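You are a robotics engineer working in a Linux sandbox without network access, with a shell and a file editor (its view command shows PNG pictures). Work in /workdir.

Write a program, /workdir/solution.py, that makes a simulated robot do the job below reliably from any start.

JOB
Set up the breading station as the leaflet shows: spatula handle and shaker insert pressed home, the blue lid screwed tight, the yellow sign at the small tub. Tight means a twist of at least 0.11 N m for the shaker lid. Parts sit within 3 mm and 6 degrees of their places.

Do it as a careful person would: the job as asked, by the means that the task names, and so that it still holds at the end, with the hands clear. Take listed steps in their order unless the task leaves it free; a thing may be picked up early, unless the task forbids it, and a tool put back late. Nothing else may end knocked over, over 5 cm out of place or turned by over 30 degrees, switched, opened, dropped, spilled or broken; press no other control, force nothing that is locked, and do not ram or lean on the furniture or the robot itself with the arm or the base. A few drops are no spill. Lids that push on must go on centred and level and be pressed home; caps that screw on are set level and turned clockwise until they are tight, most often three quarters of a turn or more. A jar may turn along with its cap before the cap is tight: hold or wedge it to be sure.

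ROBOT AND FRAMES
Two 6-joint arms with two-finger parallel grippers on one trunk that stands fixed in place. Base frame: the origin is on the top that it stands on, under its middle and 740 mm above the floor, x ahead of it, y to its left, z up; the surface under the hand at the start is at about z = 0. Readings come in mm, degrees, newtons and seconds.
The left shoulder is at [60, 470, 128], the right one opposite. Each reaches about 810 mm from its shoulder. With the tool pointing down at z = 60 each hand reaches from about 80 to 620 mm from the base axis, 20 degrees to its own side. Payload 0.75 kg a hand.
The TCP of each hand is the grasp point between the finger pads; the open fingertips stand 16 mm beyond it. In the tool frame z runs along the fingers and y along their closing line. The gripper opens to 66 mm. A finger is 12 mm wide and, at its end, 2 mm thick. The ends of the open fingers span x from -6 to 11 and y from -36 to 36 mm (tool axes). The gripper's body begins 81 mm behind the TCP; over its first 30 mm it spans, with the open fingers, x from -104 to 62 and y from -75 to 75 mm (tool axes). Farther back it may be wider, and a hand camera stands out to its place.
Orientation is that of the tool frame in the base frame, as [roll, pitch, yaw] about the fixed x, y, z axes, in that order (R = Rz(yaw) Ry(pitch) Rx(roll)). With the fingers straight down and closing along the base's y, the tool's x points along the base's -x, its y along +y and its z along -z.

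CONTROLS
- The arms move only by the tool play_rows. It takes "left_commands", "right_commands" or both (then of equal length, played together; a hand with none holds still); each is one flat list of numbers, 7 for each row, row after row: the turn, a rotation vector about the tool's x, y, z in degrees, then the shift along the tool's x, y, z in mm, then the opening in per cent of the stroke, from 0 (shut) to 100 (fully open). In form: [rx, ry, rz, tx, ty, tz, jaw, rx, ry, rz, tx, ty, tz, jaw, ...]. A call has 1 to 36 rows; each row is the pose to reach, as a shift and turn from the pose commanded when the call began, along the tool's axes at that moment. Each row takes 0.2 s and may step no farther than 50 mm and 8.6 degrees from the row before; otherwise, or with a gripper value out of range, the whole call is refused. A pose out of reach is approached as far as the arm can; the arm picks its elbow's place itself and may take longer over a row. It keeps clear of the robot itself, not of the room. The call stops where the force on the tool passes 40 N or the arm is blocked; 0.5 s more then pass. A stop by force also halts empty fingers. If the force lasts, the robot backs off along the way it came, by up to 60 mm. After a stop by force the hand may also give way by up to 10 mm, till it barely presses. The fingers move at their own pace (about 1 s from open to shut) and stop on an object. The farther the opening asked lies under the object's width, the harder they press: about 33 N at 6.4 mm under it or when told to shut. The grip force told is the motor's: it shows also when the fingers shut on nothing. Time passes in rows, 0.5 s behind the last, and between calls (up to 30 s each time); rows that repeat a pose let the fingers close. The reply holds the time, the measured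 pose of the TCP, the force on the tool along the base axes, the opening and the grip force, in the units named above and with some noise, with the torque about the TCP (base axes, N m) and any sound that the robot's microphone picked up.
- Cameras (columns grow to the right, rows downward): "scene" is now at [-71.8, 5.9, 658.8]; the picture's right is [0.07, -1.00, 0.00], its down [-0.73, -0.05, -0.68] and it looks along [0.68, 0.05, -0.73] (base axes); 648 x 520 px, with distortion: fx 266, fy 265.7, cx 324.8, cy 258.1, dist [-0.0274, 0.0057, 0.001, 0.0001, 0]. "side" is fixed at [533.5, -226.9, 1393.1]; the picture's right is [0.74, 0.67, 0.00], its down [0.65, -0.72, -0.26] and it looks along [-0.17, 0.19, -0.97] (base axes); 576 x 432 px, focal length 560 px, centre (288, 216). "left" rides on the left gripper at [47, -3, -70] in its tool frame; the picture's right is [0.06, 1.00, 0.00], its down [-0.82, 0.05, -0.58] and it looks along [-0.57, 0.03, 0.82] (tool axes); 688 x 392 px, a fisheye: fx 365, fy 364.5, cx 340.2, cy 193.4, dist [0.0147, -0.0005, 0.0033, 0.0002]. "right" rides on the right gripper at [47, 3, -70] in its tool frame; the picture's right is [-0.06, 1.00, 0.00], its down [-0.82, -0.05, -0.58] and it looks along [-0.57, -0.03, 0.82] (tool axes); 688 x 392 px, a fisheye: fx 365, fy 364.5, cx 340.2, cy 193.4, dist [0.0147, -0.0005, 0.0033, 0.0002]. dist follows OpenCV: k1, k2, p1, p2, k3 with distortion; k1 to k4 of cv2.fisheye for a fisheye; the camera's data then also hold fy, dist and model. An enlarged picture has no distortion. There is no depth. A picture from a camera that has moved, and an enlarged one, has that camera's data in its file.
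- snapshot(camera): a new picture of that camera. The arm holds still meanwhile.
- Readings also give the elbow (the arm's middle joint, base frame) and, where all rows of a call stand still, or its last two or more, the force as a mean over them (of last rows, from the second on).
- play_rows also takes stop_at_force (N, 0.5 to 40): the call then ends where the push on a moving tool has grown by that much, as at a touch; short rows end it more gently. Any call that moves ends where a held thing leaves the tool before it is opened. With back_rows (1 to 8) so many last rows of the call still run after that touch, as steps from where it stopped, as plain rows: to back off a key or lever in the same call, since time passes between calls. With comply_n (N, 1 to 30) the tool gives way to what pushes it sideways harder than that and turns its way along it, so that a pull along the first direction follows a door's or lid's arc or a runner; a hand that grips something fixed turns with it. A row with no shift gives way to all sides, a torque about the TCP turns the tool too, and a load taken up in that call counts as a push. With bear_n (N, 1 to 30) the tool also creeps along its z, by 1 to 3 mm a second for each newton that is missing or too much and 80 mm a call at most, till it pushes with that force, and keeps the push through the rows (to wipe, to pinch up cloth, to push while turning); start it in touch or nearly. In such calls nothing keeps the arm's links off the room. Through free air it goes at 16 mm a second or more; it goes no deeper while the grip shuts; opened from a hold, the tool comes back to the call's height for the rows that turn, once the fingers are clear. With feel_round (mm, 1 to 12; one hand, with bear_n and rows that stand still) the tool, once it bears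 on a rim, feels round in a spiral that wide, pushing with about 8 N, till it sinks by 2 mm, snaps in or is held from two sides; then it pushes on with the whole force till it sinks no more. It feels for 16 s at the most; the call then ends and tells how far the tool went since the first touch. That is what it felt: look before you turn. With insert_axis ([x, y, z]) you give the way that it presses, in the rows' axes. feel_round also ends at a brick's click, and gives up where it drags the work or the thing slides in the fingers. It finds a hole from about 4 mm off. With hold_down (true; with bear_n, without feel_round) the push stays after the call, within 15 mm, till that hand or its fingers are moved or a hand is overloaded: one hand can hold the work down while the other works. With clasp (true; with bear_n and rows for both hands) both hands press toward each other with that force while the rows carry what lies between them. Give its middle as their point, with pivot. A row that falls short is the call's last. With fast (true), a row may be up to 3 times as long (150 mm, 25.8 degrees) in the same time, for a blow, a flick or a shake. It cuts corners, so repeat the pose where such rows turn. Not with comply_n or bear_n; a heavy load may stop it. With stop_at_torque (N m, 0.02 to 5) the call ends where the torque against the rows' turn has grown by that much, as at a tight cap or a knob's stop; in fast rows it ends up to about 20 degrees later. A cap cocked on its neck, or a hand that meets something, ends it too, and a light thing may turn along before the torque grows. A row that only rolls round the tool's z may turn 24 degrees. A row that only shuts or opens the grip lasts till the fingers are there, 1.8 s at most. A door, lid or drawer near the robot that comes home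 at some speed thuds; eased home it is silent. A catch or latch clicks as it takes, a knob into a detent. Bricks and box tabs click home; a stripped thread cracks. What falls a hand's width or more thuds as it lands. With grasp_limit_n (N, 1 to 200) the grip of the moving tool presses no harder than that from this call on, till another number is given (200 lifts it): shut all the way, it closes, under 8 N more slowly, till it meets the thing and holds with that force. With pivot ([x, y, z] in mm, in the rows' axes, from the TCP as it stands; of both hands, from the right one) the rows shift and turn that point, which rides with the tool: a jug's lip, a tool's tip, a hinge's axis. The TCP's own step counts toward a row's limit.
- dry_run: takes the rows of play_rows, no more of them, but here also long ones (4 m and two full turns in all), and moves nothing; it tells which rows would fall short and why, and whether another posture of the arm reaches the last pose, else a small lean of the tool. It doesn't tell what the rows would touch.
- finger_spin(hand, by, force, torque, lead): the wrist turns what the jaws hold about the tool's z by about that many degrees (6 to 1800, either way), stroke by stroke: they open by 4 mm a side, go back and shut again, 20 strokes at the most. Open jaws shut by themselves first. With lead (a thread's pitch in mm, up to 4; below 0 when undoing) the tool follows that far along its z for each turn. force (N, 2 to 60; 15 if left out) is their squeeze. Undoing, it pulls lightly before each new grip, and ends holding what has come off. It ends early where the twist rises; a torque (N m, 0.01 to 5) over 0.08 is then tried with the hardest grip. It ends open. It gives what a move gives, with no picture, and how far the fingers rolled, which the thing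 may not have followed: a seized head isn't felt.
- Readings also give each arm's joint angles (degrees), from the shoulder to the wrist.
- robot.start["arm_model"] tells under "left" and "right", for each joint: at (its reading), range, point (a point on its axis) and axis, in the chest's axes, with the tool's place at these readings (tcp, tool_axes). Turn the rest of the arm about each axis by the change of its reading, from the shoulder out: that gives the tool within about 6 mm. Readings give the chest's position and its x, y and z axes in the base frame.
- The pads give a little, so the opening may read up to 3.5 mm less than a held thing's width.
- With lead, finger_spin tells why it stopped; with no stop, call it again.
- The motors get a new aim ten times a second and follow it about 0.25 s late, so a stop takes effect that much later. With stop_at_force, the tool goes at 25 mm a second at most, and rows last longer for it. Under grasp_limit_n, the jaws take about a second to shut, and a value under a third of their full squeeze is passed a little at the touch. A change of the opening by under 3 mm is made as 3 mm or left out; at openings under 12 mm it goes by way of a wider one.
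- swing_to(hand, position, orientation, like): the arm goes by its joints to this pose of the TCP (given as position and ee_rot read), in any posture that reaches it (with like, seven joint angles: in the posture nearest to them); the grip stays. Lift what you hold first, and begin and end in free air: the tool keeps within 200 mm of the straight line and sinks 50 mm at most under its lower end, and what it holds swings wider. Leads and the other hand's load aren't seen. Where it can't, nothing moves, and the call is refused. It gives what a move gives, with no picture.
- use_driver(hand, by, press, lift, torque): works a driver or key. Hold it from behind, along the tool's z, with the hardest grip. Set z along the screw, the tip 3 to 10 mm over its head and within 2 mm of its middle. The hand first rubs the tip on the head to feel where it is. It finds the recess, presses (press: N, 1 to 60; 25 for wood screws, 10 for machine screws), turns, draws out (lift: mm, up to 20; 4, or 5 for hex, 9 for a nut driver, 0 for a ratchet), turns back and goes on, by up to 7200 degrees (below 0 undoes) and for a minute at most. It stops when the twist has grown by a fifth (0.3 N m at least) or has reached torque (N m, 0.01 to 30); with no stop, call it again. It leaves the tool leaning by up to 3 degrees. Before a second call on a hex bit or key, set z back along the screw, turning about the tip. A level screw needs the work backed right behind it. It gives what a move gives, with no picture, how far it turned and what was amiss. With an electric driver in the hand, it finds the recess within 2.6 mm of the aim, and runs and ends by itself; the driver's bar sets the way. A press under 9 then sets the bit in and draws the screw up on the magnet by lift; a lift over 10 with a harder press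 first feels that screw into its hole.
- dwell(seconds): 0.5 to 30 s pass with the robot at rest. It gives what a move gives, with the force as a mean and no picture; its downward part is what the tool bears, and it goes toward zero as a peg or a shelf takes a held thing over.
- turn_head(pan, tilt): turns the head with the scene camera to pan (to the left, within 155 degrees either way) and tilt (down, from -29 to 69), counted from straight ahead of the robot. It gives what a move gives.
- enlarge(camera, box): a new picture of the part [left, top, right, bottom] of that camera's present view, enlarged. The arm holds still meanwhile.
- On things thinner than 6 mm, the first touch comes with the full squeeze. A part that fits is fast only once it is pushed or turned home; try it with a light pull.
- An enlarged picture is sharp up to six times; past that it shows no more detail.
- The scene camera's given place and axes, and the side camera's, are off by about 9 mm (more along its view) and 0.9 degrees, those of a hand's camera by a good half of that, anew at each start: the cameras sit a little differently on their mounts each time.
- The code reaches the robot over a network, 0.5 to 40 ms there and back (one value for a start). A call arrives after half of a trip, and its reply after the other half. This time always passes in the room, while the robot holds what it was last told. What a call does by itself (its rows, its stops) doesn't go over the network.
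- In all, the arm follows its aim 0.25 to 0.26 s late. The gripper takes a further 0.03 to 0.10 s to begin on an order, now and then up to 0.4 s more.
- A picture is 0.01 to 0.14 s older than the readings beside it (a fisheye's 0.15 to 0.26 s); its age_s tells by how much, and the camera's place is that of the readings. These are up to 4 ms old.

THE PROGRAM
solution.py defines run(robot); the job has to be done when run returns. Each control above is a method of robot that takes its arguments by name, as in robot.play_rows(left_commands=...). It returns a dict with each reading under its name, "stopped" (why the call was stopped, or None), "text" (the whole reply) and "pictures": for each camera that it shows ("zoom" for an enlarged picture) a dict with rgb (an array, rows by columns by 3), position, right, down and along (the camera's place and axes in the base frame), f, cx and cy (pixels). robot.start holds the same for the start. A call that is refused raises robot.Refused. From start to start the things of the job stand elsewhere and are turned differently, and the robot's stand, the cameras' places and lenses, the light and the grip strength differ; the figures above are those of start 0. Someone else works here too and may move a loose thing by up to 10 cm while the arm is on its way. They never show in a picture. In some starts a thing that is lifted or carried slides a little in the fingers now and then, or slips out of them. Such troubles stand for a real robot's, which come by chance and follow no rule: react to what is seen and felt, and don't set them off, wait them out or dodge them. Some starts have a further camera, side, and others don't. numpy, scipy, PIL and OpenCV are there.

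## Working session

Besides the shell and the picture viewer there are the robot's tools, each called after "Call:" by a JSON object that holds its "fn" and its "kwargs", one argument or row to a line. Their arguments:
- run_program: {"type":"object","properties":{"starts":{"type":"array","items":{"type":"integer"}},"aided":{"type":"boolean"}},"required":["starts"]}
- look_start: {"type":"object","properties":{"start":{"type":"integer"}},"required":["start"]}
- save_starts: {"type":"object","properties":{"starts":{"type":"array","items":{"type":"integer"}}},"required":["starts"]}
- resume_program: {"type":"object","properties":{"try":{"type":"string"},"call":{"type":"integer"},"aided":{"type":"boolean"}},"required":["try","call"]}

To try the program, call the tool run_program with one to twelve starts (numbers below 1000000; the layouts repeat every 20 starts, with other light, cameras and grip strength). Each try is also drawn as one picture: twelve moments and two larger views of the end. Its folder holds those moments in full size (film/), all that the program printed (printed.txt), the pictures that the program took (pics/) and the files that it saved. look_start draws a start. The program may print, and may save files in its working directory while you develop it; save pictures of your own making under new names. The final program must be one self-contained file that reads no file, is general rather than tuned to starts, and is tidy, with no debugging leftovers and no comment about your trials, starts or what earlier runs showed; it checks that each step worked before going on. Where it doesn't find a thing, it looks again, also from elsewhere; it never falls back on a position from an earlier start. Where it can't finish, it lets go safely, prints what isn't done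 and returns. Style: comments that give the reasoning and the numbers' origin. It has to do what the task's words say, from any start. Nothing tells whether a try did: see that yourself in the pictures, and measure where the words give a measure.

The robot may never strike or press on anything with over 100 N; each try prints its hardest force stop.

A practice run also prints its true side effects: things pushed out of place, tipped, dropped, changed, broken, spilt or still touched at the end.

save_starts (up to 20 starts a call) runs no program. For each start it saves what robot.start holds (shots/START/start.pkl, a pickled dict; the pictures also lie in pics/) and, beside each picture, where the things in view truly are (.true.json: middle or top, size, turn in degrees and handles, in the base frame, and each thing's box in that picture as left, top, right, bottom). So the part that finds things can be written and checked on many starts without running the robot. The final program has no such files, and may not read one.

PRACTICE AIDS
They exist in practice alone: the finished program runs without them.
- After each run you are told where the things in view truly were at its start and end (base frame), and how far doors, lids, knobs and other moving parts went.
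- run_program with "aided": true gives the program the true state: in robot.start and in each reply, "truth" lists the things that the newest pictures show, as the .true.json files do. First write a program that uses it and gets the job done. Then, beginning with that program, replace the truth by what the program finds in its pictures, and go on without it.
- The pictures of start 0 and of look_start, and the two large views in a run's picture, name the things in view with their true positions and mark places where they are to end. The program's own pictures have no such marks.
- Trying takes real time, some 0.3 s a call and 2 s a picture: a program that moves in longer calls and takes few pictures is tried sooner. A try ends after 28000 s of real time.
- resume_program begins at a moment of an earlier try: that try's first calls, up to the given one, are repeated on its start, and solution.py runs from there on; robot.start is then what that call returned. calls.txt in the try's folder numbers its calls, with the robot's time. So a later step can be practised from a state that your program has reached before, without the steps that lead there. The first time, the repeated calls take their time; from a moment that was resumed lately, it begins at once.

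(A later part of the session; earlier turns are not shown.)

```bash
cd /workdir && wc -l src/*
```

```text
   149 src/a_geom.py
   111 src/b_shapes.py
   177 src/c_models.py
   297 src/d_vision.py
   125 src/e_belief.py
   182 src/f_arm.py
   242 src/g_sight.py
   129 src/gh_hunt.py
   391 src/h_plan.py
   271 src/i_scout.py
   466 src/j_job.py
  2540 total
```

```bash
cd /workdir && cat src/j_job.py
```

```text
# ---------------------------------------------------------------------------------------------
# The job, in the leaflet's order.
# ---------------------------------------------------------------------------------------------

class Seat:
    """Where a part belongs: on which base, where its foot lies there, how deep it goes in, by how much it may be off
    as it enters (the gap round it and the chamfers that lead it in), and how high it rests before it is made fast."""

    def __init__(self, base, foot, depth, play, loose=0.0):
        self.base, self.local, self.depth, self.play, self.loose = base, pose(foot), depth, play, loose


def on_board(name, play):
    x, y, _, _, top, _ = HOLDERS[name]
    return Seat("board", (x, y, BOARD_TOP), top - BOARD_TOP, play)


SEATS = {
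    "spatula head": on_board("spatula head", 2.6),
    "spatula handle": Seat("spatula head", (0, 0, 55), 20, 1.8, loose=4.0),
    "shaker": on_board("shaker", 2.8),
    "insert": Seat("shaker", (0, 0, 82.6), 8, 2.0, loose=1.5),
    "lid": Seat("shaker", (0, 0, 72.4), 21, 2.2, loose=6.0),
    "small tub": on_board("small tub", 4.0),
    "large tub": on_board("large tub", 4.0),
    "sifter": Seat("large tub", (0, 0, 4.2), 46, 4.0),
    "yellow sign": on_board("yellow sign", 2.6),
    "orange sign": on_board("orange sign", 2.6),
}
PRESSES = {"spatula handle": (11, 15, 19), "insert": (18, 24, 30)}  # N, tried in turn till the fit snaps
LID_TURNS = [Grasp([0, 0, 15], Y, 49.2, 8, lean, abs(lean) / 30) for lean in leans(48, 6)]
LEAD = 4.0  # mm that the lid sinks in a turn
# N m at which a stroke stops, and the slow one that checks it: well over the 0.11 asked, and under the 0.33 at which the pads slip.
TWISTS = (0.16, 0.2)
TRIES, STEPS = 14, 70  # at most, for one part and in all


class Job(Scout):
    def __init__(self, robot):
        super().__init__(robot)
        self.seated, self.fast = {"board"}, set()  # the parts in their seats, and those that are pressed or screwed home
        self.tries, self.setbacks = collections.Counter(), 0  # for each part; and since a hand last took something

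    # ----- Taking a thing

    def landmarks(self, name):
        """The two standing things nearest to a thing."""
        others = [other for other in self.belief.things() if other not in (name, "leaflet", *self.cell.doubtful)
                  and not any(self.belief.rides_on(other, hand) for hand in self.arms)]
        return sorted(others, key=lambda other: least_gap(self.belief.blocks([name]), self.belief.blocks([other]), 300))[:2]

    def sight(self, arm, name):
        """Looks at a thing from just in front of it, and once more and wider if the two cameras do not agree."""
        for slack in (1.5, 8):
            self.belief.loosen(name, scatter_of(slack, slack, 0.2, 0.3, 0.3, slack))
            far = self.cell.look("scene", [name, arm.name], np.r_[self.cell.corners(name, 5 + 2 * slack), self.fingers(arm)])[name]
            near = self.cell.look(arm.name, [name, *self.landmarks(name)])[name]
            note_state(self, name, arm)  #DBG
            if (far or near) and (False not in (far, near) or slack > 5):
                return
        if not self.holder(name):
            self.cell.lose(name)
        raise Trouble(f"the {name} is not where it was")

    def close_on(self, arm, name, grasp, goal):
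        arm.settle_at(goal @ pose(Z * grasp.sink), (1.4, 2.0), grasp.pad)
        arm.grip(0)
        note(f"   gripped {name}: {arm.opening}")  #DBG
        # The opening reads up to 3.5 mm less than the width.
        if not max(grasp.width - 5, grasp.width / 3) < arm.opening < grasp.width + 2.5:
            raise Trouble(f"the fingers did not get the {name}")

    def reach_in(self, arm, name, grasp, place):
        """Comes near a thing, looks at it and shuts the fingers on it. place() tells its pose as it is then known."""
        self.travel(arm, arm.joints_for(place() @ grasp.pose @ BACK))
        self.sight(arm, name)
        if grasp.opening < STROKE:
            arm.grip(grasp.opening)
        goal = place() @ grasp.pose
        stopped = arm.follow([arm.joints_for(goal @ pose(Z * -short)) for short in (36, 18, 0)], 15.0, touching=True)
        if stopped or np.linalg.norm(difference(arm.tool, goal)[:3]) > 8:
            arm.ease()
            raise Trouble(f"the {arm.name} hand met something on its way to the {name}")
        arm.resync()
        self.close_on(arm, name, grasp, goal)

    def take(self, arm, name, grasp):
        """Takes a thing from where it stands, or from the other hand."""
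        self.reach_in(arm, name, grasp, lambda: self.belief.pose(name))
        # The pads centre it between them and square it to their faces; along them it stays where it was.
        self.belief.hang(name, arm.name)
        lever = carried(self.belief.frames[name].local[:3, 3] - grasp.pad)
        self.belief.loosen(name, lever @ scatter_of(1, 3, 1, 4, 2, 4) @ lever.T)
        self.belief.assume(name, arm.name, inverse(grasp.pose), lever @ scatter_of(9, 0.7, 9, 1.5, 15, 1.5) @ lever.T)
        arm.grasp, arm.held_at = grasp, arm.opening

    def holder(self, name):
        return next((arm for arm in self.arms.values() if arm.load == name), None)

    def let_go(self, arm, opening):
        arm.grip(opening)
        self.slide(arm, arm.tool @ BACK)

    def rise_for(self, name):
        """How far a thing has to be lifted to be clear of all round it."""
        obstacles, blocks = self.planner.obstacles(but=[name]), self.belief.blocks([name])
        return next((rise for rise in range(20, 90, 5) if least_gap(blocks + Z * rise, obstacles) > 15), 90)

    def pick(self, arm, name, grasp, rise):
        """Takes and lifts a thing. One that binds in its stand would take the tray along; it is then set back."""
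        support = self.belief.frames[name].parent
        self.take(arm, name, grasp)
        start, self.setbacks = arm.tool, 0
        stopped = arm.follow(arm.line(shifted(start, Z * rise)), 12.0, touching=True)
        short = rise - (arm.tool[2, 3] - start[2, 3])
        note(f"   lifted {name}, short by {short:.1f}")  #DBG
        if stopped or short > 12 or (name in IN_STANDS and support in SUPPORTS and not self.track(support)):
            arm.follow(arm.line(start), 12.0, touching=True)
            arm.ease()
            self.belief.hang(name, support)
            self.cell.lose(name)
            raise Trouble(f"the {name} did not come free")
        arm.resync()

    def may_have_slid(self, arm, amount=1.0):
        """A held thing can slide along the pads and turn about their closing line; a tub that is held by a wall also droops."""
        lever = carried(self.belief.frames[arm.load].local[:3, 3] - arm.grasp.pad)
        droop = 2.0 if THINGS[arm.load].shape.milky else 0.7
        self.belief.loosen(arm.load, amount ** 2 * lever @ scatter_of(2, 0.3, 2, droop, 3, droop) @ lever.T)

    def hand_over(self, giver, taker, grasp, meeting):
        name = giver.load
        self.travel(giver, giver.joints_for(meeting @ inverse(self.belief.frames[name].local)))
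        self.may_have_slid(giver, 2.0)
        self.cell.look("scene", [name, giver.name], np.r_[self.cell.corners(name, 15), self.fingers(giver)])
        self.cell.look(giver.name, [name])
        self.take(taker, name, grasp)
        self.let_go(giver, giver.grasp.opening)

    # ----- Setting a thing in its seat

    def seat_pose(self, name, spin=0.0):
        return self.belief.pose(SEATS[name].base) @ SEATS[name].local @ pose(rotation=Z * spin)

    def mouth(self, name):
        """Points round the opening that a part goes into, and round the part's foot just above it."""
        seat, size = SEATS[name], THINGS[name].high[:2] * 2
        return apply(self.seat_pose(name), block(*(size + 3), seat.depth + 1, seat.depth + 14))

    def inspect(self, name, cameras, arm):
        """Looks at a part and its seat. True if the part shows in most of the pictures that can tell, and its base in one."""
        mouth, base = self.mouth(name), SEATS[name].base
        around = np.r_[self.cell.corners(name, 8), mouth + 25 * unit(mouth - mouth.mean(0))]
        marks, sights = [base, name] if base == "board" else [base, "board", name], []
        for camera in cameras:
            sights.append(self.cell.look(camera, marks, None if camera == arm.name else around))
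        note_state(self, name, arm)  #DBG
        part, under = ([sight[mark] for sight in sights] for mark in (name, base))
        return part.count(True) >= max(1, part.count(False)) and (True in under or False not in under)

    def inspect_held(self, arm, cameras, slid):
        name = arm.load
        self.may_have_slid(arm, slid)
        if not self.inspect(name, cameras, arm):
            self.track("board")
            self.may_have_slid(arm, 4.0)
            if not self.inspect(name, cameras, arm):
                raise Trouble(f"the {name} and its place are not both to be seen")

    def spin_of(self, name):
        """Of the turns in its seat that a part's symmetry allows, the one that it is nearest to."""
        yaw = yaw_of(inverse(self.seat_pose(name)) @ self.belief.pose(name))
        return yaw - wrap(yaw, THINGS[name].period or 1e-6)

    def miss(self, name):
        """By how much a part is off its seat: across, in height and in turn."""
        off = difference(self.seat_pose(name, self.spin_of(name)), self.belief.pose(name))
        note(f"   off {name}: {off.round(1)}")  #DBG
        return np.linalg.norm(off[:2]), off[2], np.linalg.norm(off[3:])

    def sits(self, name):
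        """The job allows 3 mm and 6 degrees. A part that is all the way down is held closer than that across by its seat.
        One that was found seated from close by, or has snapped home, is not doubted over a view's errors."""
        (across, height, askew), slack = self.miss(name), 8 if name in self.fast else 2 if name in self.seated else 0
        return across < 5 + slack and askew < 5 + slack and abs(height) < 2.5 + slack + SEATS[name].loose

    def height(self, name):
        return self.belief.pose(name)[2, 3] - self.seat_pose(name)[2, 3]

    def tool_for(self, arm, spin, height):
        return shifted(self.seat_pose(arm.load, spin), Z * height) @ inverse(self.belief.frames[arm.load].local)

    def watchers(self, arm, name):
        """The cameras for a fit. For a close one the other hand comes to look on from the side."""
        other = self.cell.other(arm)
        outlook = self.planner.outlook(other, self.mouth(name))[1] if SEATS[name].play < 3.5 else None
        if outlook is None:
            return ["scene", arm.name]
        self.travel(other, outlook)
        self.cell.look(other.name, ["board"])
        return ["scene", arm.name, other.name]

    def line_up(self, arm, spin):
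        """Brings the held part to just above its seat, checked by sight. Returns the cameras that see it there."""
        name = arm.load
        seat = SEATS[name]
        self.travel(arm, arm.joints_for(self.tool_for(arm, spin, seat.depth + 22)))
        cameras = self.watchers(arm, name)
        self.inspect_held(arm, cameras, 1.5)
        for attempt in range(4):
            goal = self.tool_for(arm, spin, seat.depth + 4)
            if arm.strain(arm.joints_for(goal)) == np.inf:
                raise Trouble(f"the {name} has slid too far in the fingers")
            if attempt == 0 or self.miss(name)[2] > 1.5:
                self.slide(arm, goal, 8.0)
            arm.settle_at(goal, (seat.play / 3, 2.5), self.belief.frames[name].local[:3, 3])
            self.inspect_held(arm, cameras, 0.4)
            across, _, askew = self.miss(name)
            if across < seat.play / 2 and askew < 2.5:
                break
        return cameras

    def lower(self, arm, spin):
        """Lowers the held part in short steps. Where it lags 4 mm behind them it has met something, and the hand feels
        round for the way on. Returns whether it has gone in."""
        name = arm.load
        seat, aim, feels = SEATS[name], self.height(name), 0
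        while self.height(name) > seat.loose + 0.8 and aim > seat.loose - 3:
            aim = max(aim - (5 if aim > seat.depth - 8 else 8), seat.loose - 3)
            stopped = arm.follow(arm.line(self.tool_for(arm, spin, aim)), 6.0, touching=True)
            self.miss(name)  #DBG
            if stopped or self.height(name) > max(aim + 4, seat.loose + max(2.5, seat.depth / 8)):
                if feels == 2:
                    break
                arm.bear(6 if name in PRESSES else 12, feel_round=2.5)
                arm.ease()
                self.miss(name)  #DBG
                aim, feels = self.height(name), feels + 1
        return self.height(name) < min(seat.depth - 3, seat.loose + seat.depth / 3)

    def press(self, arm, name, forces):
        """Presses harder and harder till the fit snaps home."""
        for force in forces:
            if "snap" in self.cell.sounds:
                break
            arm.bear(force, 8)
        if "snap" in self.cell.sounds:
            self.fast.add(name)

    def set_down(self, arm, spin):
        name = arm.load
        seat, cameras = SEATS[name], self.line_up(arm, spin)
        checkpoint(self, f"lined up {name}", spin=spin, cameras=cameras)  #DBG
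        self.cell.sounds = ""
        if not self.lower(arm, spin):
            self.slide(arm, shifted(arm.tool, Z * (seat.depth + 15 - self.height(name))), 8.0)
            raise Trouble(f"the {name} did not go in")
        if name in PRESSES:
            self.press(arm, name, PRESSES[name])
        arm.ease()
        self.miss(name)  #DBG
        # Once let go it rights itself and drops what is left of the way.
        drop = max(self.height(name), 0)
        self.belief.put(name, Frame(seat.base, shifted(seat.local @ pose(rotation=Z * spin), Z * drop / 2)),
                        scatter_of(1.5, 1.5, 1.5 + drop / 2, 1.5, 1.5, 2))
        self.let_go(arm, arm.grasp.release)
        self.track("board")
        if seat.base != "board":
            self.belief.loosen(seat.base, scatter_of(0.5, 0.5, 0, 0.4, 0.4, 0.7))
        if not self.inspect(name, cameras, arm) and name not in self.fast:
            self.cell.lose(name)
            raise Trouble(f"the {name} is not seen in its place")
        if not self.sits(name):
            raise Trouble(f"the {name} does not sit right")
        self.seated.add(name)
        note(f"   SEATED {name} fast {name in self.fast}")  #DBG

    def put_aside(self, arm):
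        """Sets a load down gently on a free spot, to be taken anew or to leave the hand empty."""
        name, tool = arm.load, self.planner.parking(arm)
        self.rest(self.cell.other(arm))
        self.travel(arm, arm.joints_for(shifted(tool, Z * 20)))
        arm.follow(arm.line(tool), 5.0, touching=True)
        arm.ease()
        self.belief.hang(name, None)
        self.cell.lose(name)
        self.let_go(arm, arm.grasp.release)

    def bring(self, name):
        holder = self.holder(name)
        rise = 0 if holder else self.rise_for(name)
        (arm, grasp), second, spin = self.planner.transfer(name, self.seat_pose(name), (rise, SEATS[name].depth + 22), holder)
        self.rest(self.cell.other(arm))
        if not holder:
            self.pick(arm, name, grasp, rise)
        if second:
            self.hand_over(arm, *second)
            arm = second[0]
        if spin is not None:
            self.set_down(arm, spin)

    # ----- Making things fast

    def push_home(self, name):
        """Where the grip was too weak to press a part home, the shut fingertips push on its top."""
        top = THINGS[name].high[2]
        arm, grasp = self.planner.reach_for(name, [Grasp([0, 0, top], Y, 0, 0, lean) for lean in leans(48, 6)])
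        self.rest(self.cell.other(arm))
        self.travel(arm, arm.joints_for(shifted(self.belief.pose(name) @ grasp.pose, Z * 30)))
        arm.grip(0)
        self.sight(arm, name)
        goal = shifted(self.belief.pose(name) @ grasp.pose, Z * 7)
        self.slide(arm, goal, 8.0)
        arm.settle_at(goal, (0.9, 2.5), grasp.pad)
        self.cell.sounds = ""
        self.press(arm, name, (*PRESSES[name][1:], 30))
        arm.ease()
        self.slide(arm, shifted(arm.tool, Z * 35))
        self.track("board")
        if name not in self.fast:
            raise Trouble(f"the {name} did not snap home")

    def screw(self):
        """The shaker stands too far off for upright fingers, so the hand swings round the lid's axis, stroke by stroke.
        The square holder keeps the shaker from turning along. The lid is tight when two strokes in a row end on the twist."""
        def axis():
            return pose(self.belief.pose("lid")[:3, 3])

        arm, stroke = self.planner.stroke(axis(), LID_TURNS, ["lid", "insert", "shaker"])
        self.rest(self.cell.other(arm))
        self.reach_in(arm, "lid", stroke[0], axis)
        turned, stiff = 0.0, False
        while True:
            start, middle = arm.tool, axis()
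            stations = [arm.joints_for(shifted(middle, -Z * (0.5 + LEAD * k / 36)) @ grasp.pose) for k, grasp in enumerate(stroke)]
            stopped = arm.follow(stations[1:], 6.0 if stiff else 11.0, touching=True, stop_at_torque=TWISTS[stiff])
            went = -difference(start, arm.tool)[5]
            if not stopped:
                arm.ease()
            tight, stiff, turned = stiff and "torque" in str(stopped) and went < 30, "torque" in str(stopped), turned + went
            arm.grip(STROKE)
            self.belief.frames["lid"].local[2, 3] -= np.clip(LEAD * went / 360, 0, max(self.height("lid"), 0))
            self.belief.loosen("lid", scatter_of(0, 0, 0.7, 0, 0, 0))
            seen = self.watch_lid(arm)
            note(f"   screw went {went:.0f} {stopped} height {self.height('lid'):.1f} seen {seen}")  #DBG
            # It takes a turn and a half; after two and a half it is only spinning.
            if tight or not seen or turned > 900 or (stopped and not stiff):
                break
            back = stroke[min(int(went / 10), len(stroke) - 1)::-1] if went > 0 else stroke[:1]
            if arm.follow([arm.joints_for(axis() @ grasp.pose) for grasp in back], 14.0):
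                raise Trouble(f"the {arm.name} hand met something beside the lid")
            self.close_on(arm, "lid", stroke[0], axis() @ stroke[0].pose)
        self.let_go(arm, STROKE)
        if not tight or self.height("lid") > SEATS["lid"].loose / 2:
            raise Trouble("the lid is not screwed down tight")
        self.fast.add("lid")

    def watch_lid(self, arm):
        self.track("board")
        self.belief.loosen("shaker", scatter_of(0.4, 0.4, 0, 0.3, 0.3, 0.7))
        return self.inspect("lid", ["scene", arm.name], arm)

    # ----- The whole

    def is_done(self, name):
        return name in self.seated and (name in self.fast or not SEATS[name].loose)

    def review(self):
        """Takes from the pictures which parts sit in their seats: one may have fallen into its own, or been knocked out."""
        self.survey(covered=["insert"] if "lid" in self.seated else [])
        for name, seat in SEATS.items():
            if name in self.cell.doubtful:
                continue
            if seat.base in self.seated and self.sits(name):
                note(f"   SEATED {name} fast {name in self.fast} by review") if name not in self.seated else 0  #DBG
                self.seated.add(name)
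                self.belief.hang(name, seat.base)
            else:
                note(f"NOTE unseated {name}") if name in self.seated else 0  #DBG
                self.seated.discard(name)
                self.fast.discard(name)

    def is_due(self, name):
        """Whether a part is still to be done and can be; the lid has to wait for the insert."""
        needs = ["insert"] if name == "lid" else [SEATS[name].base]
        return not self.is_done(name) and name not in self.cell.doubtful and all(need in self.seated for need in needs)

    def step(self):
        """Goes on with what a hand holds, or else with the first part that is due. Returns False when there is none."""
        holder = next((arm for arm in self.arms.values() if arm.load), None)
        if holder is None:
            self.review()
            if any(self.misses[name] < 3 for name in self.cell.doubtful):
                return True
        name = holder.load if holder else next((name for name in SEATS if self.is_due(name) and self.tries[name] < TRIES), None)
        if name is None:
            return False
        checkpoint(self, f"before {name} {self.tries[name]}")  #DBG
        self.tries[name] += 1
        if holder and (self.setbacks >= 3 or self.tries[name] > TRIES):
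            self.put_aside(holder)
        elif name not in self.seated:
            if holder:
                self.relocate("board")
            self.bring(name)
        if name in self.seated and not self.is_done(name):
            checkpoint(self, f"seated {name}")  #DBG
            if name == "lid":
                self.screw()
            else:
                self.tries[name] += TRIES // 4
                self.push_home(name)
        return True

    def draw_back(self, arm):
        """After a mishap the fingers may be shut on something or stand right at it; they leave it along their length."""
        if arm.load or self.is_resting(arm):
            return
        if arm.jaw == 0 and arm.opening > 0.5:
            arm.grip(min(arm.opening + 12, STROKE))
        obstacles, joints = self.planner.obstacles(arm=self.cell.other(arm)), arm.joints_for(arm.tool @ BACK)
        now, then = (self.planner.room(arm, posture, arm.opening, obstacles) for posture in (arm.joints, joints))
        if arm.strain(joints) < np.inf and then > min(now, 10) - 1:
            self.slide(arm, arm.tool @ BACK)

    def attempt(self, action):
        """Runs a step and returns what it returns. After a mishap it tells of it, frees the hands and returns True."""
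        try:
            return action()
        except (Trouble, np.linalg.LinAlgError) as trouble:
            note(f"TROUBLE {trouble}")  #DBG
            checkpoint(self, f"trouble {self.cell.robot.calls}")  #DBG
            print(trouble)
        self.setbacks += 1
        for arm in self.arms.values():
            with contextlib.suppress(Trouble):
                self.draw_back(arm)
        return True

    def prepare(self):
        self.find_furniture()
        for arm in self.arms.values():
            self.attempt(functools.partial(self.calibrate, arm))
            self.rest(arm)

    def run(self):
        self.clear_view()
        if not all(self.attempt(self.prepare) for _ in range(3)):
            self.work()
        undone = [name for name in SEATS if not self.is_done(name) or name in self.cell.doubtful]
        print("Not done: " + ", ".join(undone) if undone else "The station is set up.")

    def work(self):
        for _ in range(STEPS):
            if not self.attempt(self.step):
                return
        for arm in self.arms.values():
            if arm.load:
                self.attempt(functools.partial(self.put_aside, arm))
        self.attempt(lambda: self.rest(*self.arms.values()))


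def run(robot):
    Job(robot).run()
```

```bash
cd /workdir && cat src/h_plan.py
```

```text
# ---------------------------------------------------------------------------------------------
# Planning: which hand takes a thing how, and by which way an arm gets somewhere.
# ---------------------------------------------------------------------------------------------

class Grasp:
    """The tool in a thing's axes. The fingers close along closing and reach depth past point; lean turns them
    about the closing line, away from straight down. Open, they stand wider than the thing by play."""

    def __init__(self, point, closing, width, depth, lean, cost=0.0, play=22.0):
        closing = unit(closing)
        along = turn(closing * lean) @ unit(closing * closing[2] - Z + 1e-6 * X)
        axes = np.c_[np.cross(closing, along), closing, along]
        self.pad = np.array([3.0, 0, TIP - depth])  # the fingers' ends lie 3 mm toward the camera
        self.pose = pose(point - axes @ self.pad, axes)
        self.width, self.cost, self.kind, self.spin, self.sink = width, cost + (lean / 70) ** 2, self, 0, 0.0
        self.opening, self.release = min(width + play, STROKE), width + 8

    def hand(self, opening=None):
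        return apply(self.pose, np.r_[finger_blocks(round(opening or self.opening)), BODY])

    def spun(self, angle):
        out = copy.copy(self)
        out.pose, out.spin = pose(rotation=Z * angle) @ self.pose, self.spin + angle
        return out

    def as_held(self, local):
        """The grasp as it has turned out, with the thing at this pose in the tool's axes."""
        out = copy.copy(self)
        out.pose, out.cost, out.kind, out.spin = inverse(local), 0.0, out, 0
        return out


def leans(most, step):
    return np.arange(-most, most + 1, step)


def wall_grasps(side, height):
    outward = [0, 1, -4.5 / (height - 6)]
    return [Grasp([along, side / 2 - 2.7, height - 11], np.multiply(outward, way), 2.7, 10, lean, abs(along) / 15)
            for along in (0, -15, 15) for way in (1, -1) for lean in leans(45, 15)]


def sign_grasps():
    return ([Grasp([0, 0, 30], X, 50, 8, lean, 0.5) for lean in leans(50, 10)]
            + [Grasp([along, 0, 36], Y, 5, depth, lean, (12 - depth) / 5 + abs(along) / 30)
               for along in (0, -16, 16) for depth in (4, 12) for lean in leans(48, 12)])


GRASPS = {
    "spatula head": [Grasp([along, 0, 63], Y, 10.9, 8, lean, abs(along) / 40) for along in (0, -15, 15) for lean in leans(60, 10)]
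    + [Grasp([0, 0, 62], X, 47.6, 8, lean, 1.0) for lean in leans(60, 15)],
    "spatula handle": [Grasp([0, 0, height], Y, 6, 10, lean, height / 100) for height in (55, 70, 90, 120, 155) for lean in leans(90, 15)],
    "shaker": [Grasp([0, 0, 50], Y, 49.5, 12, lean) for lean in leans(60, 10)],
    "insert": [Grasp([0, 0, 7], Y, 39, 3, lean, abs(lean) / 20) for lean in leans(36, 6)],
    "lid": [Grasp([0, 0, 15], Y, 49.2, 8, lean, abs(lean) / 30) for lean in leans(36, 6)],
    "sifter": [Grasp([0, 0, 48], Y, 22.4, 8, lean, abs(lean) / 30) for lean in leans(40, 10)],
    "small tub": wall_grasps(105, 44), "large tub": wall_grasps(130, 50),
    "yellow sign": sign_grasps(), "orange sign": sign_grasps(),
}
GRASPS = {name: [grasp for grasp in grasps if least_gap(apply(grasp.pose, BODY), THINGS[name].blocks) > 6]
          for name, grasps in GRASPS.items()}


def wall_pinches(side, height):
    return [([along, side / 2 - 2.7, height - 11], [0, way, -4.5 * way / (height - 6)], 2.7) for along in (0, -26, 26) for way in (1, -1)]


ROUND = [turn(Z * angle) @ Y for angle in (0, 30, 60)]
SIGN_PINCHES = ([([0, 0, z], X, 50) for z in (12, 21, 30)] + [([0, 0, 21], way, 42) for way in (Z, -Z)]
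                + [([x, 0, z], Y, 5) for x in (0, -18, 18) for z in (8, 34)])
# Where else each part can be pinched, if it has to be: point, closing line and width.
PINCHES = {
    "spatula head": [([0, 0, z], X, 47.6) for z in (25, 42, 62)] + [([x, 0, z], Y, 10.9) for x in (0, -18, 18) for z in (25, 48, 69)],
    "spatula handle": [([0, 0, z], *across) for z in (25, 55, 85, 115, 145) for across in ((X, 14), (Y, 6))],
    "shaker": [([0, 0, z], Y, 49.5) for z in (18, 35, 50)] + [([0, 0, 77], way, 39.4) for way in ROUND],
    "insert": [([0, 0, 5.2], Y, 39)], "lid": [([0, 0, 12], Y, 49.2)],
    "sifter": [([0, 0, 48], way, 22.4) for way in ROUND] + [([0, 50, 4.3], way, 8.6) for way in (Z, -Z)],
    "small tub": wall_pinches(105, 44), "large tub": wall_pinches(130, 50),
    "yellow sign": SIGN_PINCHES, "orange sign": SIGN_PINCHES,
}


@functools.cache
def odd_grasps(name):
    """Grasps from all sides, for a part that lies anyhow or in a narrow place. Whichever face it lies on, some end
    2.5 mm short of that face; the hand then sinks till it touches before it shuts, to get what it can of a flat thing."""
    thing, out = THINGS[name], []
    for (point, closing, width), lean in itertools.product(PINCHES[name], range(-180, 180, 15)):
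        across, _, along = Grasp(point, closing, width, 0, lean).pose[:3, :3].T
        room = np.where(along > 0, thing.high - point, point - thing.low) - 2.5 - 5.2 * np.abs(across)
        short = min(10, *(room / np.maximum(np.abs(along), 1e-6))[np.abs(along) > 0.2])
        for depth, play in itertools.product({10, short}, (22, 9)):
            grasp = Grasp(point, closing, width, depth, lean, play=play)
            # The farther from its middle a thing is held, the more it turns in the fingers.
            grasp.cost = 1 + (10 - depth) / 10 + (play < 10) + np.linalg.norm(point - thing.middle) / 80
            grasp.sink = 3.5 * (depth < 4)
            if depth > -2 and min(least_gap(grasp.hand() - along * back, thing.blocks) for back in (0, 20, 40)) > 1:
                out.append(grasp)
    return out


# The table and the trunk.
FIXED = np.array([block(2000, 3000, -50, 0, x=500), block(130, 130, 0, 750)])
BACK = pose((0, 0, -45))  # from here the open fingers go in along their length, and to here they draw back


def cheapest(options, surcharge, slack=0.0):
    """The option (bound, ...) with the least bound plus surcharge, which is slow to tell and never below 0."""
    best = np.inf, None
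    for option in sorted(options, key=lambda option: option[0]):
        if option[0] >= best[0] - slack:
            break
        cost = option[0] + surcharge(option)
        if cost < best[0]:
            best = cost, option
    return best


def best_few(stances, count):
    """The easiest stances that have room, as (cost, arm, grasp)."""
    roomy = (stance for stance in sorted(stances, key=lambda stance: stance[0]) if stance[3]() < np.inf)
    return [(cost + tight(), arm, grasp) for cost, arm, grasp, tight in itertools.islice(roomy, count)]


def tightness(room):
    return np.inf if room < 1 else 0.3 * max(0.0, 7 - room)


def grouped(stances):
    out = {}
    for stance in stances:
        out.setdefault((stance[1], stance[2].kind), []).append(stance)
    return out


def gap_between(first, second):
    """The least gap between two hands on one thing, also while one of them comes or goes; their bodies need 15 mm more."""
    gap = least_gap(apply(first.pose, BODY), apply(second.pose, BODY)) - 15
    for a, b in ((first, second), (second, first)):
        for hand in (a.hand(), a.hand(STROKE) + a.pose[:3, :3] @ BACK[:3, 3]):
            gap = min(gap, least_gap(hand, b.hand())) if gap >= 4 else gap
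    return gap


class Planner:
    def __init__(self, cell):
        self.cell, self.belief = cell, cell.belief
        self.tried = []  # (thing, arm, tool's pose) of earlier plans; a step that is tried again is tried another way

    def obstacles(self, but=(), arm=None):
        """Blocks of all that stands about, and of the given arm with its load."""
        loose = [name for name in self.belief.things() if name not in but and not any(
            self.belief.rides_on(name, other.name) for other in self.cell.arms.values() if other is not arm)]
        return np.concatenate([FIXED, self.belief.blocks(loose)] + (list(arm.blocks(arm.joints, arm.opening)) if arm else []))

    def room(self, arm, joints, opening, obstacles, load=None):
        """The least gap to the obstacles; body and links, less well known than the fingers, count as 6 mm thicker.
        As dry runs tell, the robot also keeps its forearms 135 mm from a line 240 mm long across its trunk."""
        fingers, body = arm.blocks(joints, opening)
        if load is not None:
            fingers = np.r_[fingers, apply(arm.tool_at(joints), load)]
        forearm = np.linspace(*arm.model.chain(joints - arm.linkage.zeros)[1][2:4], 8)
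        aloof = np.hypot(forearm[:, 0], np.maximum(np.abs(forearm[:, 1]) - 120, 0)).min() - 138
        return min(least_gap(fingers, obstacles), least_gap(body, obstacles, 46) - 6, aloof)

    def stances(self, name, place, rise, obstacles, holds, picking):
        """All ways to hold a thing at a pose and rise above it, as (strain, arm, grasp, tightness)."""
        out = []
        for (arm, base), angle in itertools.product(holds, range(0, 360, THINGS[name].period or 15)):
            grasp = base.spun(angle)
            tool = place @ grasp.pose
            if tool[2, 2] > 0.2 or not arm.within(tool, 600) or apply(tool, np.r_[BODY, finger_blocks(round(grasp.release))])[..., 2].min() < 0:
                continue
            postures = [arm.joints_for(t) for t in (tool, tool @ BACK, shifted(tool, Z * rise))]
            strain = max(arm.strain(joints) for joints in postures)
            if strain < np.inf:
                opening = grasp.opening if picking else grasp.release
                tight = functools.cache(functools.partial(self.tightness_of, arm, postures, opening, obstacles))
                again = sum((thing, hand) == (name, arm) and np.abs(difference(tool, other)).max() < 20 for thing, hand, other in self.tried)
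                out.append((strain + grasp.cost / 2 + 1.5 * again, arm, grasp, tight))
        return out

    def tightness_of(self, arm, postures, opening, obstacles):
        return tightness(min(self.room(arm, *state, obstacles) for state in zip(postures, (opening, STROKE, opening))))

    def transfer(self, name, seat, rises, holder):
        """How to bring a thing to its seat from where it stands or is held: (arm, grasp), the second hand's (arm, grasp,
        meeting place) or None, and the angle by which the thing will sit turned in its seat, as its symmetry allows.
        That angle is None if the second hand only helps the first to a better grasp."""
        obstacles, place = self.obstacles(but=[name]), self.belief.pose(name)
        held = holder and holder.grasp.as_held(self.belief.frames[name].local)
        for odd in (False, True) if holder or tilt_of(place) < 8 else (True,):
            holds = list(itertools.product(self.cell.arms.values(), GRASPS[name] + (odd_grasps(name) if odd else [])))
            if holder:
                picks, holds = [(0.0, holder, held, lambda: 0.0)], [(holder, held)] + [hold for hold in holds if hold[0] is not holder]
            else:
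                picks = self.stances(name, place, rises[0], obstacles, holds, True)
            places = self.stances(name, seat, rises[1], obstacles, holds, False)
            # A sign that stands as it was found keeps its front to the front.
            turned = 0.0 if odd or THINGS[name].period == 0 else np.inf if name in SIGNS else 4.0
            direct = [(a[0] + b[0] + (turned if a[2].spin != b[2].spin else 0), a, b) for kind, group in grouped(picks).items()
                      for a, b in itertools.product(group, [b for b in places if (b[1], b[2].kind) == kind])]
            cost, option = cheapest(direct, lambda option: option[1][3]() + option[2][3]())
            note(f"   plan {name}: odd {odd} {len(picks)} picks {len(places)} places, direct {cost:.1f}")  #DBG
            plan = option and (option[1][1:3], None, option[2][2].spin - option[1][2].spin)
            plan = self.relay(name, picks, places, obstacles, odd, cost) or plan
            if plan:
                break
        else:
            goals = best_few(places, 12)

            def useful(arm, grasp):
                return 0.0 if any(hand is not arm and gap_between(grasp, last) > 8 for _, hand, last in goals) else np.inf

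            helpers = [(grasp.cost, arm, grasp, functools.cache(functools.partial(useful, arm, grasp))) for arm, grasp in holds]
            plan = self.relay(name, picks, helpers, obstacles, True, np.inf)
            if plan is None:
                raise Trouble(f"no hand can bring the {name} to its place")
            plan = (*plan[:2], None)
        first, second, spin = plan
        arm, grasp = (second or first)[:2]
        self.tried += [(name, first[0], place @ first[1].pose), (name, arm, seat @ grasp.spun(spin or 0).pose)]
        return plan

    def relay(self, name, picks, places, obstacles, odd, limit):
        """The best plan with a handover, if it costs less than limit. A second grasp is a second chance of a mishap."""
        if limit < 4:
            return None
        picks, places = (sum((best_few([s for s in stances if s[1] is arm], 70) for arm in self.cell.arms.values()), [])
                         for stances in (picks, places))
        spins = range(0, 360, THINGS[name].period or 90) if odd else [0]
        pairs = [(3 + a[0] + b[0], a, b, spin) for a in picks for b in places for spin in spins if a[1] is not b[1]]
        plans = {}

        def surcharge(option):
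            _, (_, giver, held), (_, taker, grasp), spin = option
            grasp = grasp.spun(-spin)
            gap = gap_between(held, grasp)
            if gap < 4 or len(plans) == 50:
                return np.inf
            price, meeting = self.meeting(name, giver, held, taker, grasp, obstacles, odd)
            plans[option] = (giver, held), (taker, grasp, meeting), spin
            return price + tightness(gap - 3)

        cost, option = cheapest([pair for pair in pairs if pair[0] < limit], surcharge, 0.8 * odd)
        note(f"   plan {name}: handover {cost:.1f} after {len(plans)}")  #DBG
        return plans[option] if cost < limit else None

    def reach_for(self, name, grasps):
        """The arm and the grasp, of those given, that get at a thing most easily where it is."""
        holds = list(itertools.product(self.cell.arms.values(), grasps))
        stances = self.stances(name, self.belief.pose(name), 30, self.obstacles(but=[name]), holds, False)
        option = cheapest(stances, lambda stance: stance[3]())[1]
        if option is None:
            raise Trouble(f"no hand gets at the {name}")
        return option[1:3]

    def stroke(self, place, grasps, but):
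        """The arm that can best turn a round thing clockwise, and its grasps along that stroke, 10 degrees apart.
        A long stroke is better, up to what one call holds, and so is one with the fingers upright."""
        obstacles, best = self.obstacles(but), (0.0, None, None)
        for arm, base in itertools.product(self.cell.arms.values(), grasps):
            ring = [base.spun(-angle) for angle in range(0, 360, 10)]
            postures = [arm.joints_for(place @ grasp.pose) for grasp in ring]
            free = [arm.within(place @ grasp.pose, 600) and arm.strain(joints) < 1.5 and self.room(arm, joints, STROKE, obstacles) > 8
                    for grasp, joints in zip(ring, postures)]
            for first in range(36):
                run = list(itertools.takewhile(lambda k: free[k] and np.abs(postures[k] - postures[k - 1]).max() < 30,
                                               np.arange(first, first + 13) % 36))
                merit = run and (len(run) - 1) / (1 + base.cost / 2 + max(arm.strain(postures[k]) for k in run) / 5)
                if run and merit > best[0]:
                    best = merit, arm, [ring[k] for k in run]
        if best[1] is None:
            raise Trouble("no hand can turn the lid")
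        return best[1:]

    def meeting(self, name, giver, held, taker, grasp, obstacles, odd):
        """Cost and pose of the thing for handing it from one grasp to another, low over the table's middle. It stays
        upright, or if odd, is turned so that each hand comes from its own side."""
        if odd:
            apart, across = held.pose[:3, 2] - grasp.pose[:3, 2], taker.model.shoulder - giver.model.shoulder
            level = pose(rotation=Rotation.align_vectors([across], [apart])[0].as_matrix()) @ pose(-apply(held.pose, held.pad))
            turns = [pose(Z * 40, Z * yaw) @ pose(rotation=Y * roll) @ level for yaw in (-25, 0, 25) for roll in range(0, 360, 30)]
        else:
            turns = [pose(rotation=Z * yaw) for yaw in range(0, 360, 30)]
        options = []
        for x, y, z, turned in itertools.product((310, 370), (-70, 0, 70), (70, 120), turns):
            place = shifted(turned, (x, y, z))
            tools = [(giver, place @ held.pose), (taker, place @ grasp.pose)]
            if all(tool[2, 2] < 0.3 and arm.within(tool, 570) for arm, tool in tools):
                postures = [arm.joints_for(tool) for arm, tool in tools]
                options.append((giver.strain(postures[0]) + taker.strain(postures[1]) + (z - 70) / 200, place, postures))

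        def surcharge(option):
            _, place, (mine, yours) = option
            load = apply(inverse(held.pose), THINGS[name].blocks)
            roomy = (self.room(giver, mine, held.opening, obstacles, load) > 18 and self.room(taker, yours, grasp.opening, obstacles) > 18
                     and least_gap(giver.blocks(mine, held.opening)[1], taker.blocks(yours, grasp.opening)[1]) > 18)
            return 0.0 if roomy else np.inf

        cost, option = cheapest(options, surcharge)
        return cost, option and option[1]

    def parking(self, arm):
        """The tool's pose for setting its load down on a free spot: upright if that can be, else with the fingers upright."""
        local, obstacles = self.belief.frames[arm.load].local, self.obstacles(arm=self.cell.other(arm))
        load, options = apply(local, THINGS[arm.load].blocks), []
        for x, y, yaw, upright in itertools.product((190, 260, 330), range(-420, 421, 70), range(0, 360, 45), (True, False)):
            tool = flat_pose(x, y, 0, yaw) @ inverse(local) if upright else tool_down((x, y, 0), yaw)
            corners = apply(tool, load).reshape(-1, 3)
            tool = shifted(tool, Z * (self.cell.ground(corners).max() - corners[:, 2].min()))
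            postures = [arm.joints_for(t) for t in (tool, shifted(tool, Z * 20), tool @ BACK)]
            if arm.within(tool, 570):
                options.append((max(map(arm.strain, postures)) + 3 * (not upright) + abs(y - arm.tool[1, 3]) / 200, tool, postures))

        def surcharge(option):
            down, above, _ = option[2]
            return 0.0 if self.room(arm, above, STROKE, obstacles, load) > 12 and self.room(arm, down, STROKE, obstacles) > 0 else np.inf

        option = cheapest(options, surcharge)[1]
        if option is None:
            raise Trouble(f"there is no free spot for the {arm.load}")
        return option[1]

    def route(self, arm, goal):
        """Joint stations by which an arm gets to the goal's joint angles with 15 mm of room, or failing that with 8.
        Near its ends the way needs no more room than they have."""
        start, obstacles = arm.joints, self.obstacles(arm=self.cell.other(arm))
        opening = arm.opening if arm.load else STROKE
        load = arm.load and apply(self.belief.frames[arm.load].local, THINGS[arm.load].blocks)
        ends = [(arm.tool_at(joints), self.room(arm, joints, opening, obstacles, load)) for joints in (start, goal)]

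        def clear(stations, margin, grace):
            path = arm.spaced(stations, 20.0, 5.0)
            for k in sorted(range(len(path)), key=lambda k: -((k + 1) & -(k + 1))):  # coarse to fine
                tool = arm.tool_at(path[k])
                need = min(room - 1 + 0.2 * max(np.linalg.norm(tool[:3, 3] - end[:3, 3]) - grace, 0) for end, room in ends)
                if self.room(arm, path[k], opening, obstacles, load) < min(margin, need):
                    return False
            return True

        # A way may leave each end upward or backward along the fingers, and may pass a point off the straight line.
        exits = [[[]] + [[arm.joints_for(tool)] for way in (30, 70, 140) for tool in (shifted(end, Z * way), end @ pose(Z * -way))]
                 for end, _ in ends]
        exits = [[way for way in ways if all(arm.strain(joints) < np.inf for joints in way)] for ways in exits]
        ways, random = [a + b for a, b in itertools.product(*exits)], np.random.default_rng(0)
        for _ in range(300):
            spread = random.uniform(0.2, 1) * np.array([25, 20, 20, 15, 15, 15])
            middle = start + (goal - start) * random.uniform(0.2, 0.8) + [0, -12, 0, 0, 0, 0] + random.normal(size=6) * spread
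            if arm.strain(middle) < np.inf:
                first, last = (options[random.integers(len(options))] for options in exits)
                ways.append(first + [middle] + last)
        ways = sorted(([start] + way + [goal] for way in ways),
                      key=lambda way: np.linalg.norm(np.diff(way, axis=0) * [8, 8, 6, 3, 3, 2], axis=1).sum())
        for (margin, grace), stations in itertools.product(((15, 10), (8, 70)), ways):
            if clear(stations, margin, grace):
                note(f"      route {arm.name} via {len(stations) - 2} margin {margin}; ends {ends[0][1]:.0f} {ends[1][1]:.0f}")  #DBG
                return stations[1:]
        raise Trouble(f"no free way for the {arm.name} hand")

    def aimed(self, arm, target, yaw, dip, distance):
        """The tool's pose that points its camera, which looks 35 degrees aside from the fingers, at a target."""
        tool = tool_down((0, 0, 0), yaw, 55 - dip)
        camera = tool @ self.belief.frames[arm.camera].local
        return shifted(tool, target - camera[:3, 2] * distance - camera[:3, 3])

    def outlook(self, arm, points, dips=(15, 30, 45), eyes=()):
        """Cost and joint angles of a posture from which an arm's camera sees a box of points, across the lines of sight
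        of the head and of any other eyes; of the given angles of view, the lowest is best."""
        target, head = points.mean(0), self.belief.pose("scene camera")
        obstacles = np.r_[self.obstacles(arm=self.cell.other(arm)), [points]]
        sights, faces, options = unit(target - np.array([head[:3, 3], *eyes])), self.cell.screens(arm.name, arm), []
        for yaw, dip, distance in itertools.product(range(0, 360, 20), dips, (240, 320, 400)):
            tool = self.aimed(arm, target, yaw, dip, distance)
            camera, joints = tool @ self.belief.frames[arm.camera].local, arm.joints_for(tool)
            parallel = ((sights @ camera[:3, 2]) ** 2).sum()
            cost = arm.strain(joints) / 3 + 2 * parallel + dip / 60 + distance / 500 + np.abs(joints - arm.joints).max() / 200
            options.append((cost, joints, camera))

        def surcharge(option):
            _, joints, camera = option
            if self.room(arm, joints, STROKE, obstacles) < 35:
                return np.inf
            own = faces_of(np.concatenate(arm.blocks(joints, STROKE)))
            return sum(4 * hidden(apply(inverse(eye), points), apply(inverse(eye), screens)).mean()
                       for eye, screens in ((camera, faces), (head, own)))

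        cost, option = cheapest(options, surcharge)
        return cost, option and option[1]
```

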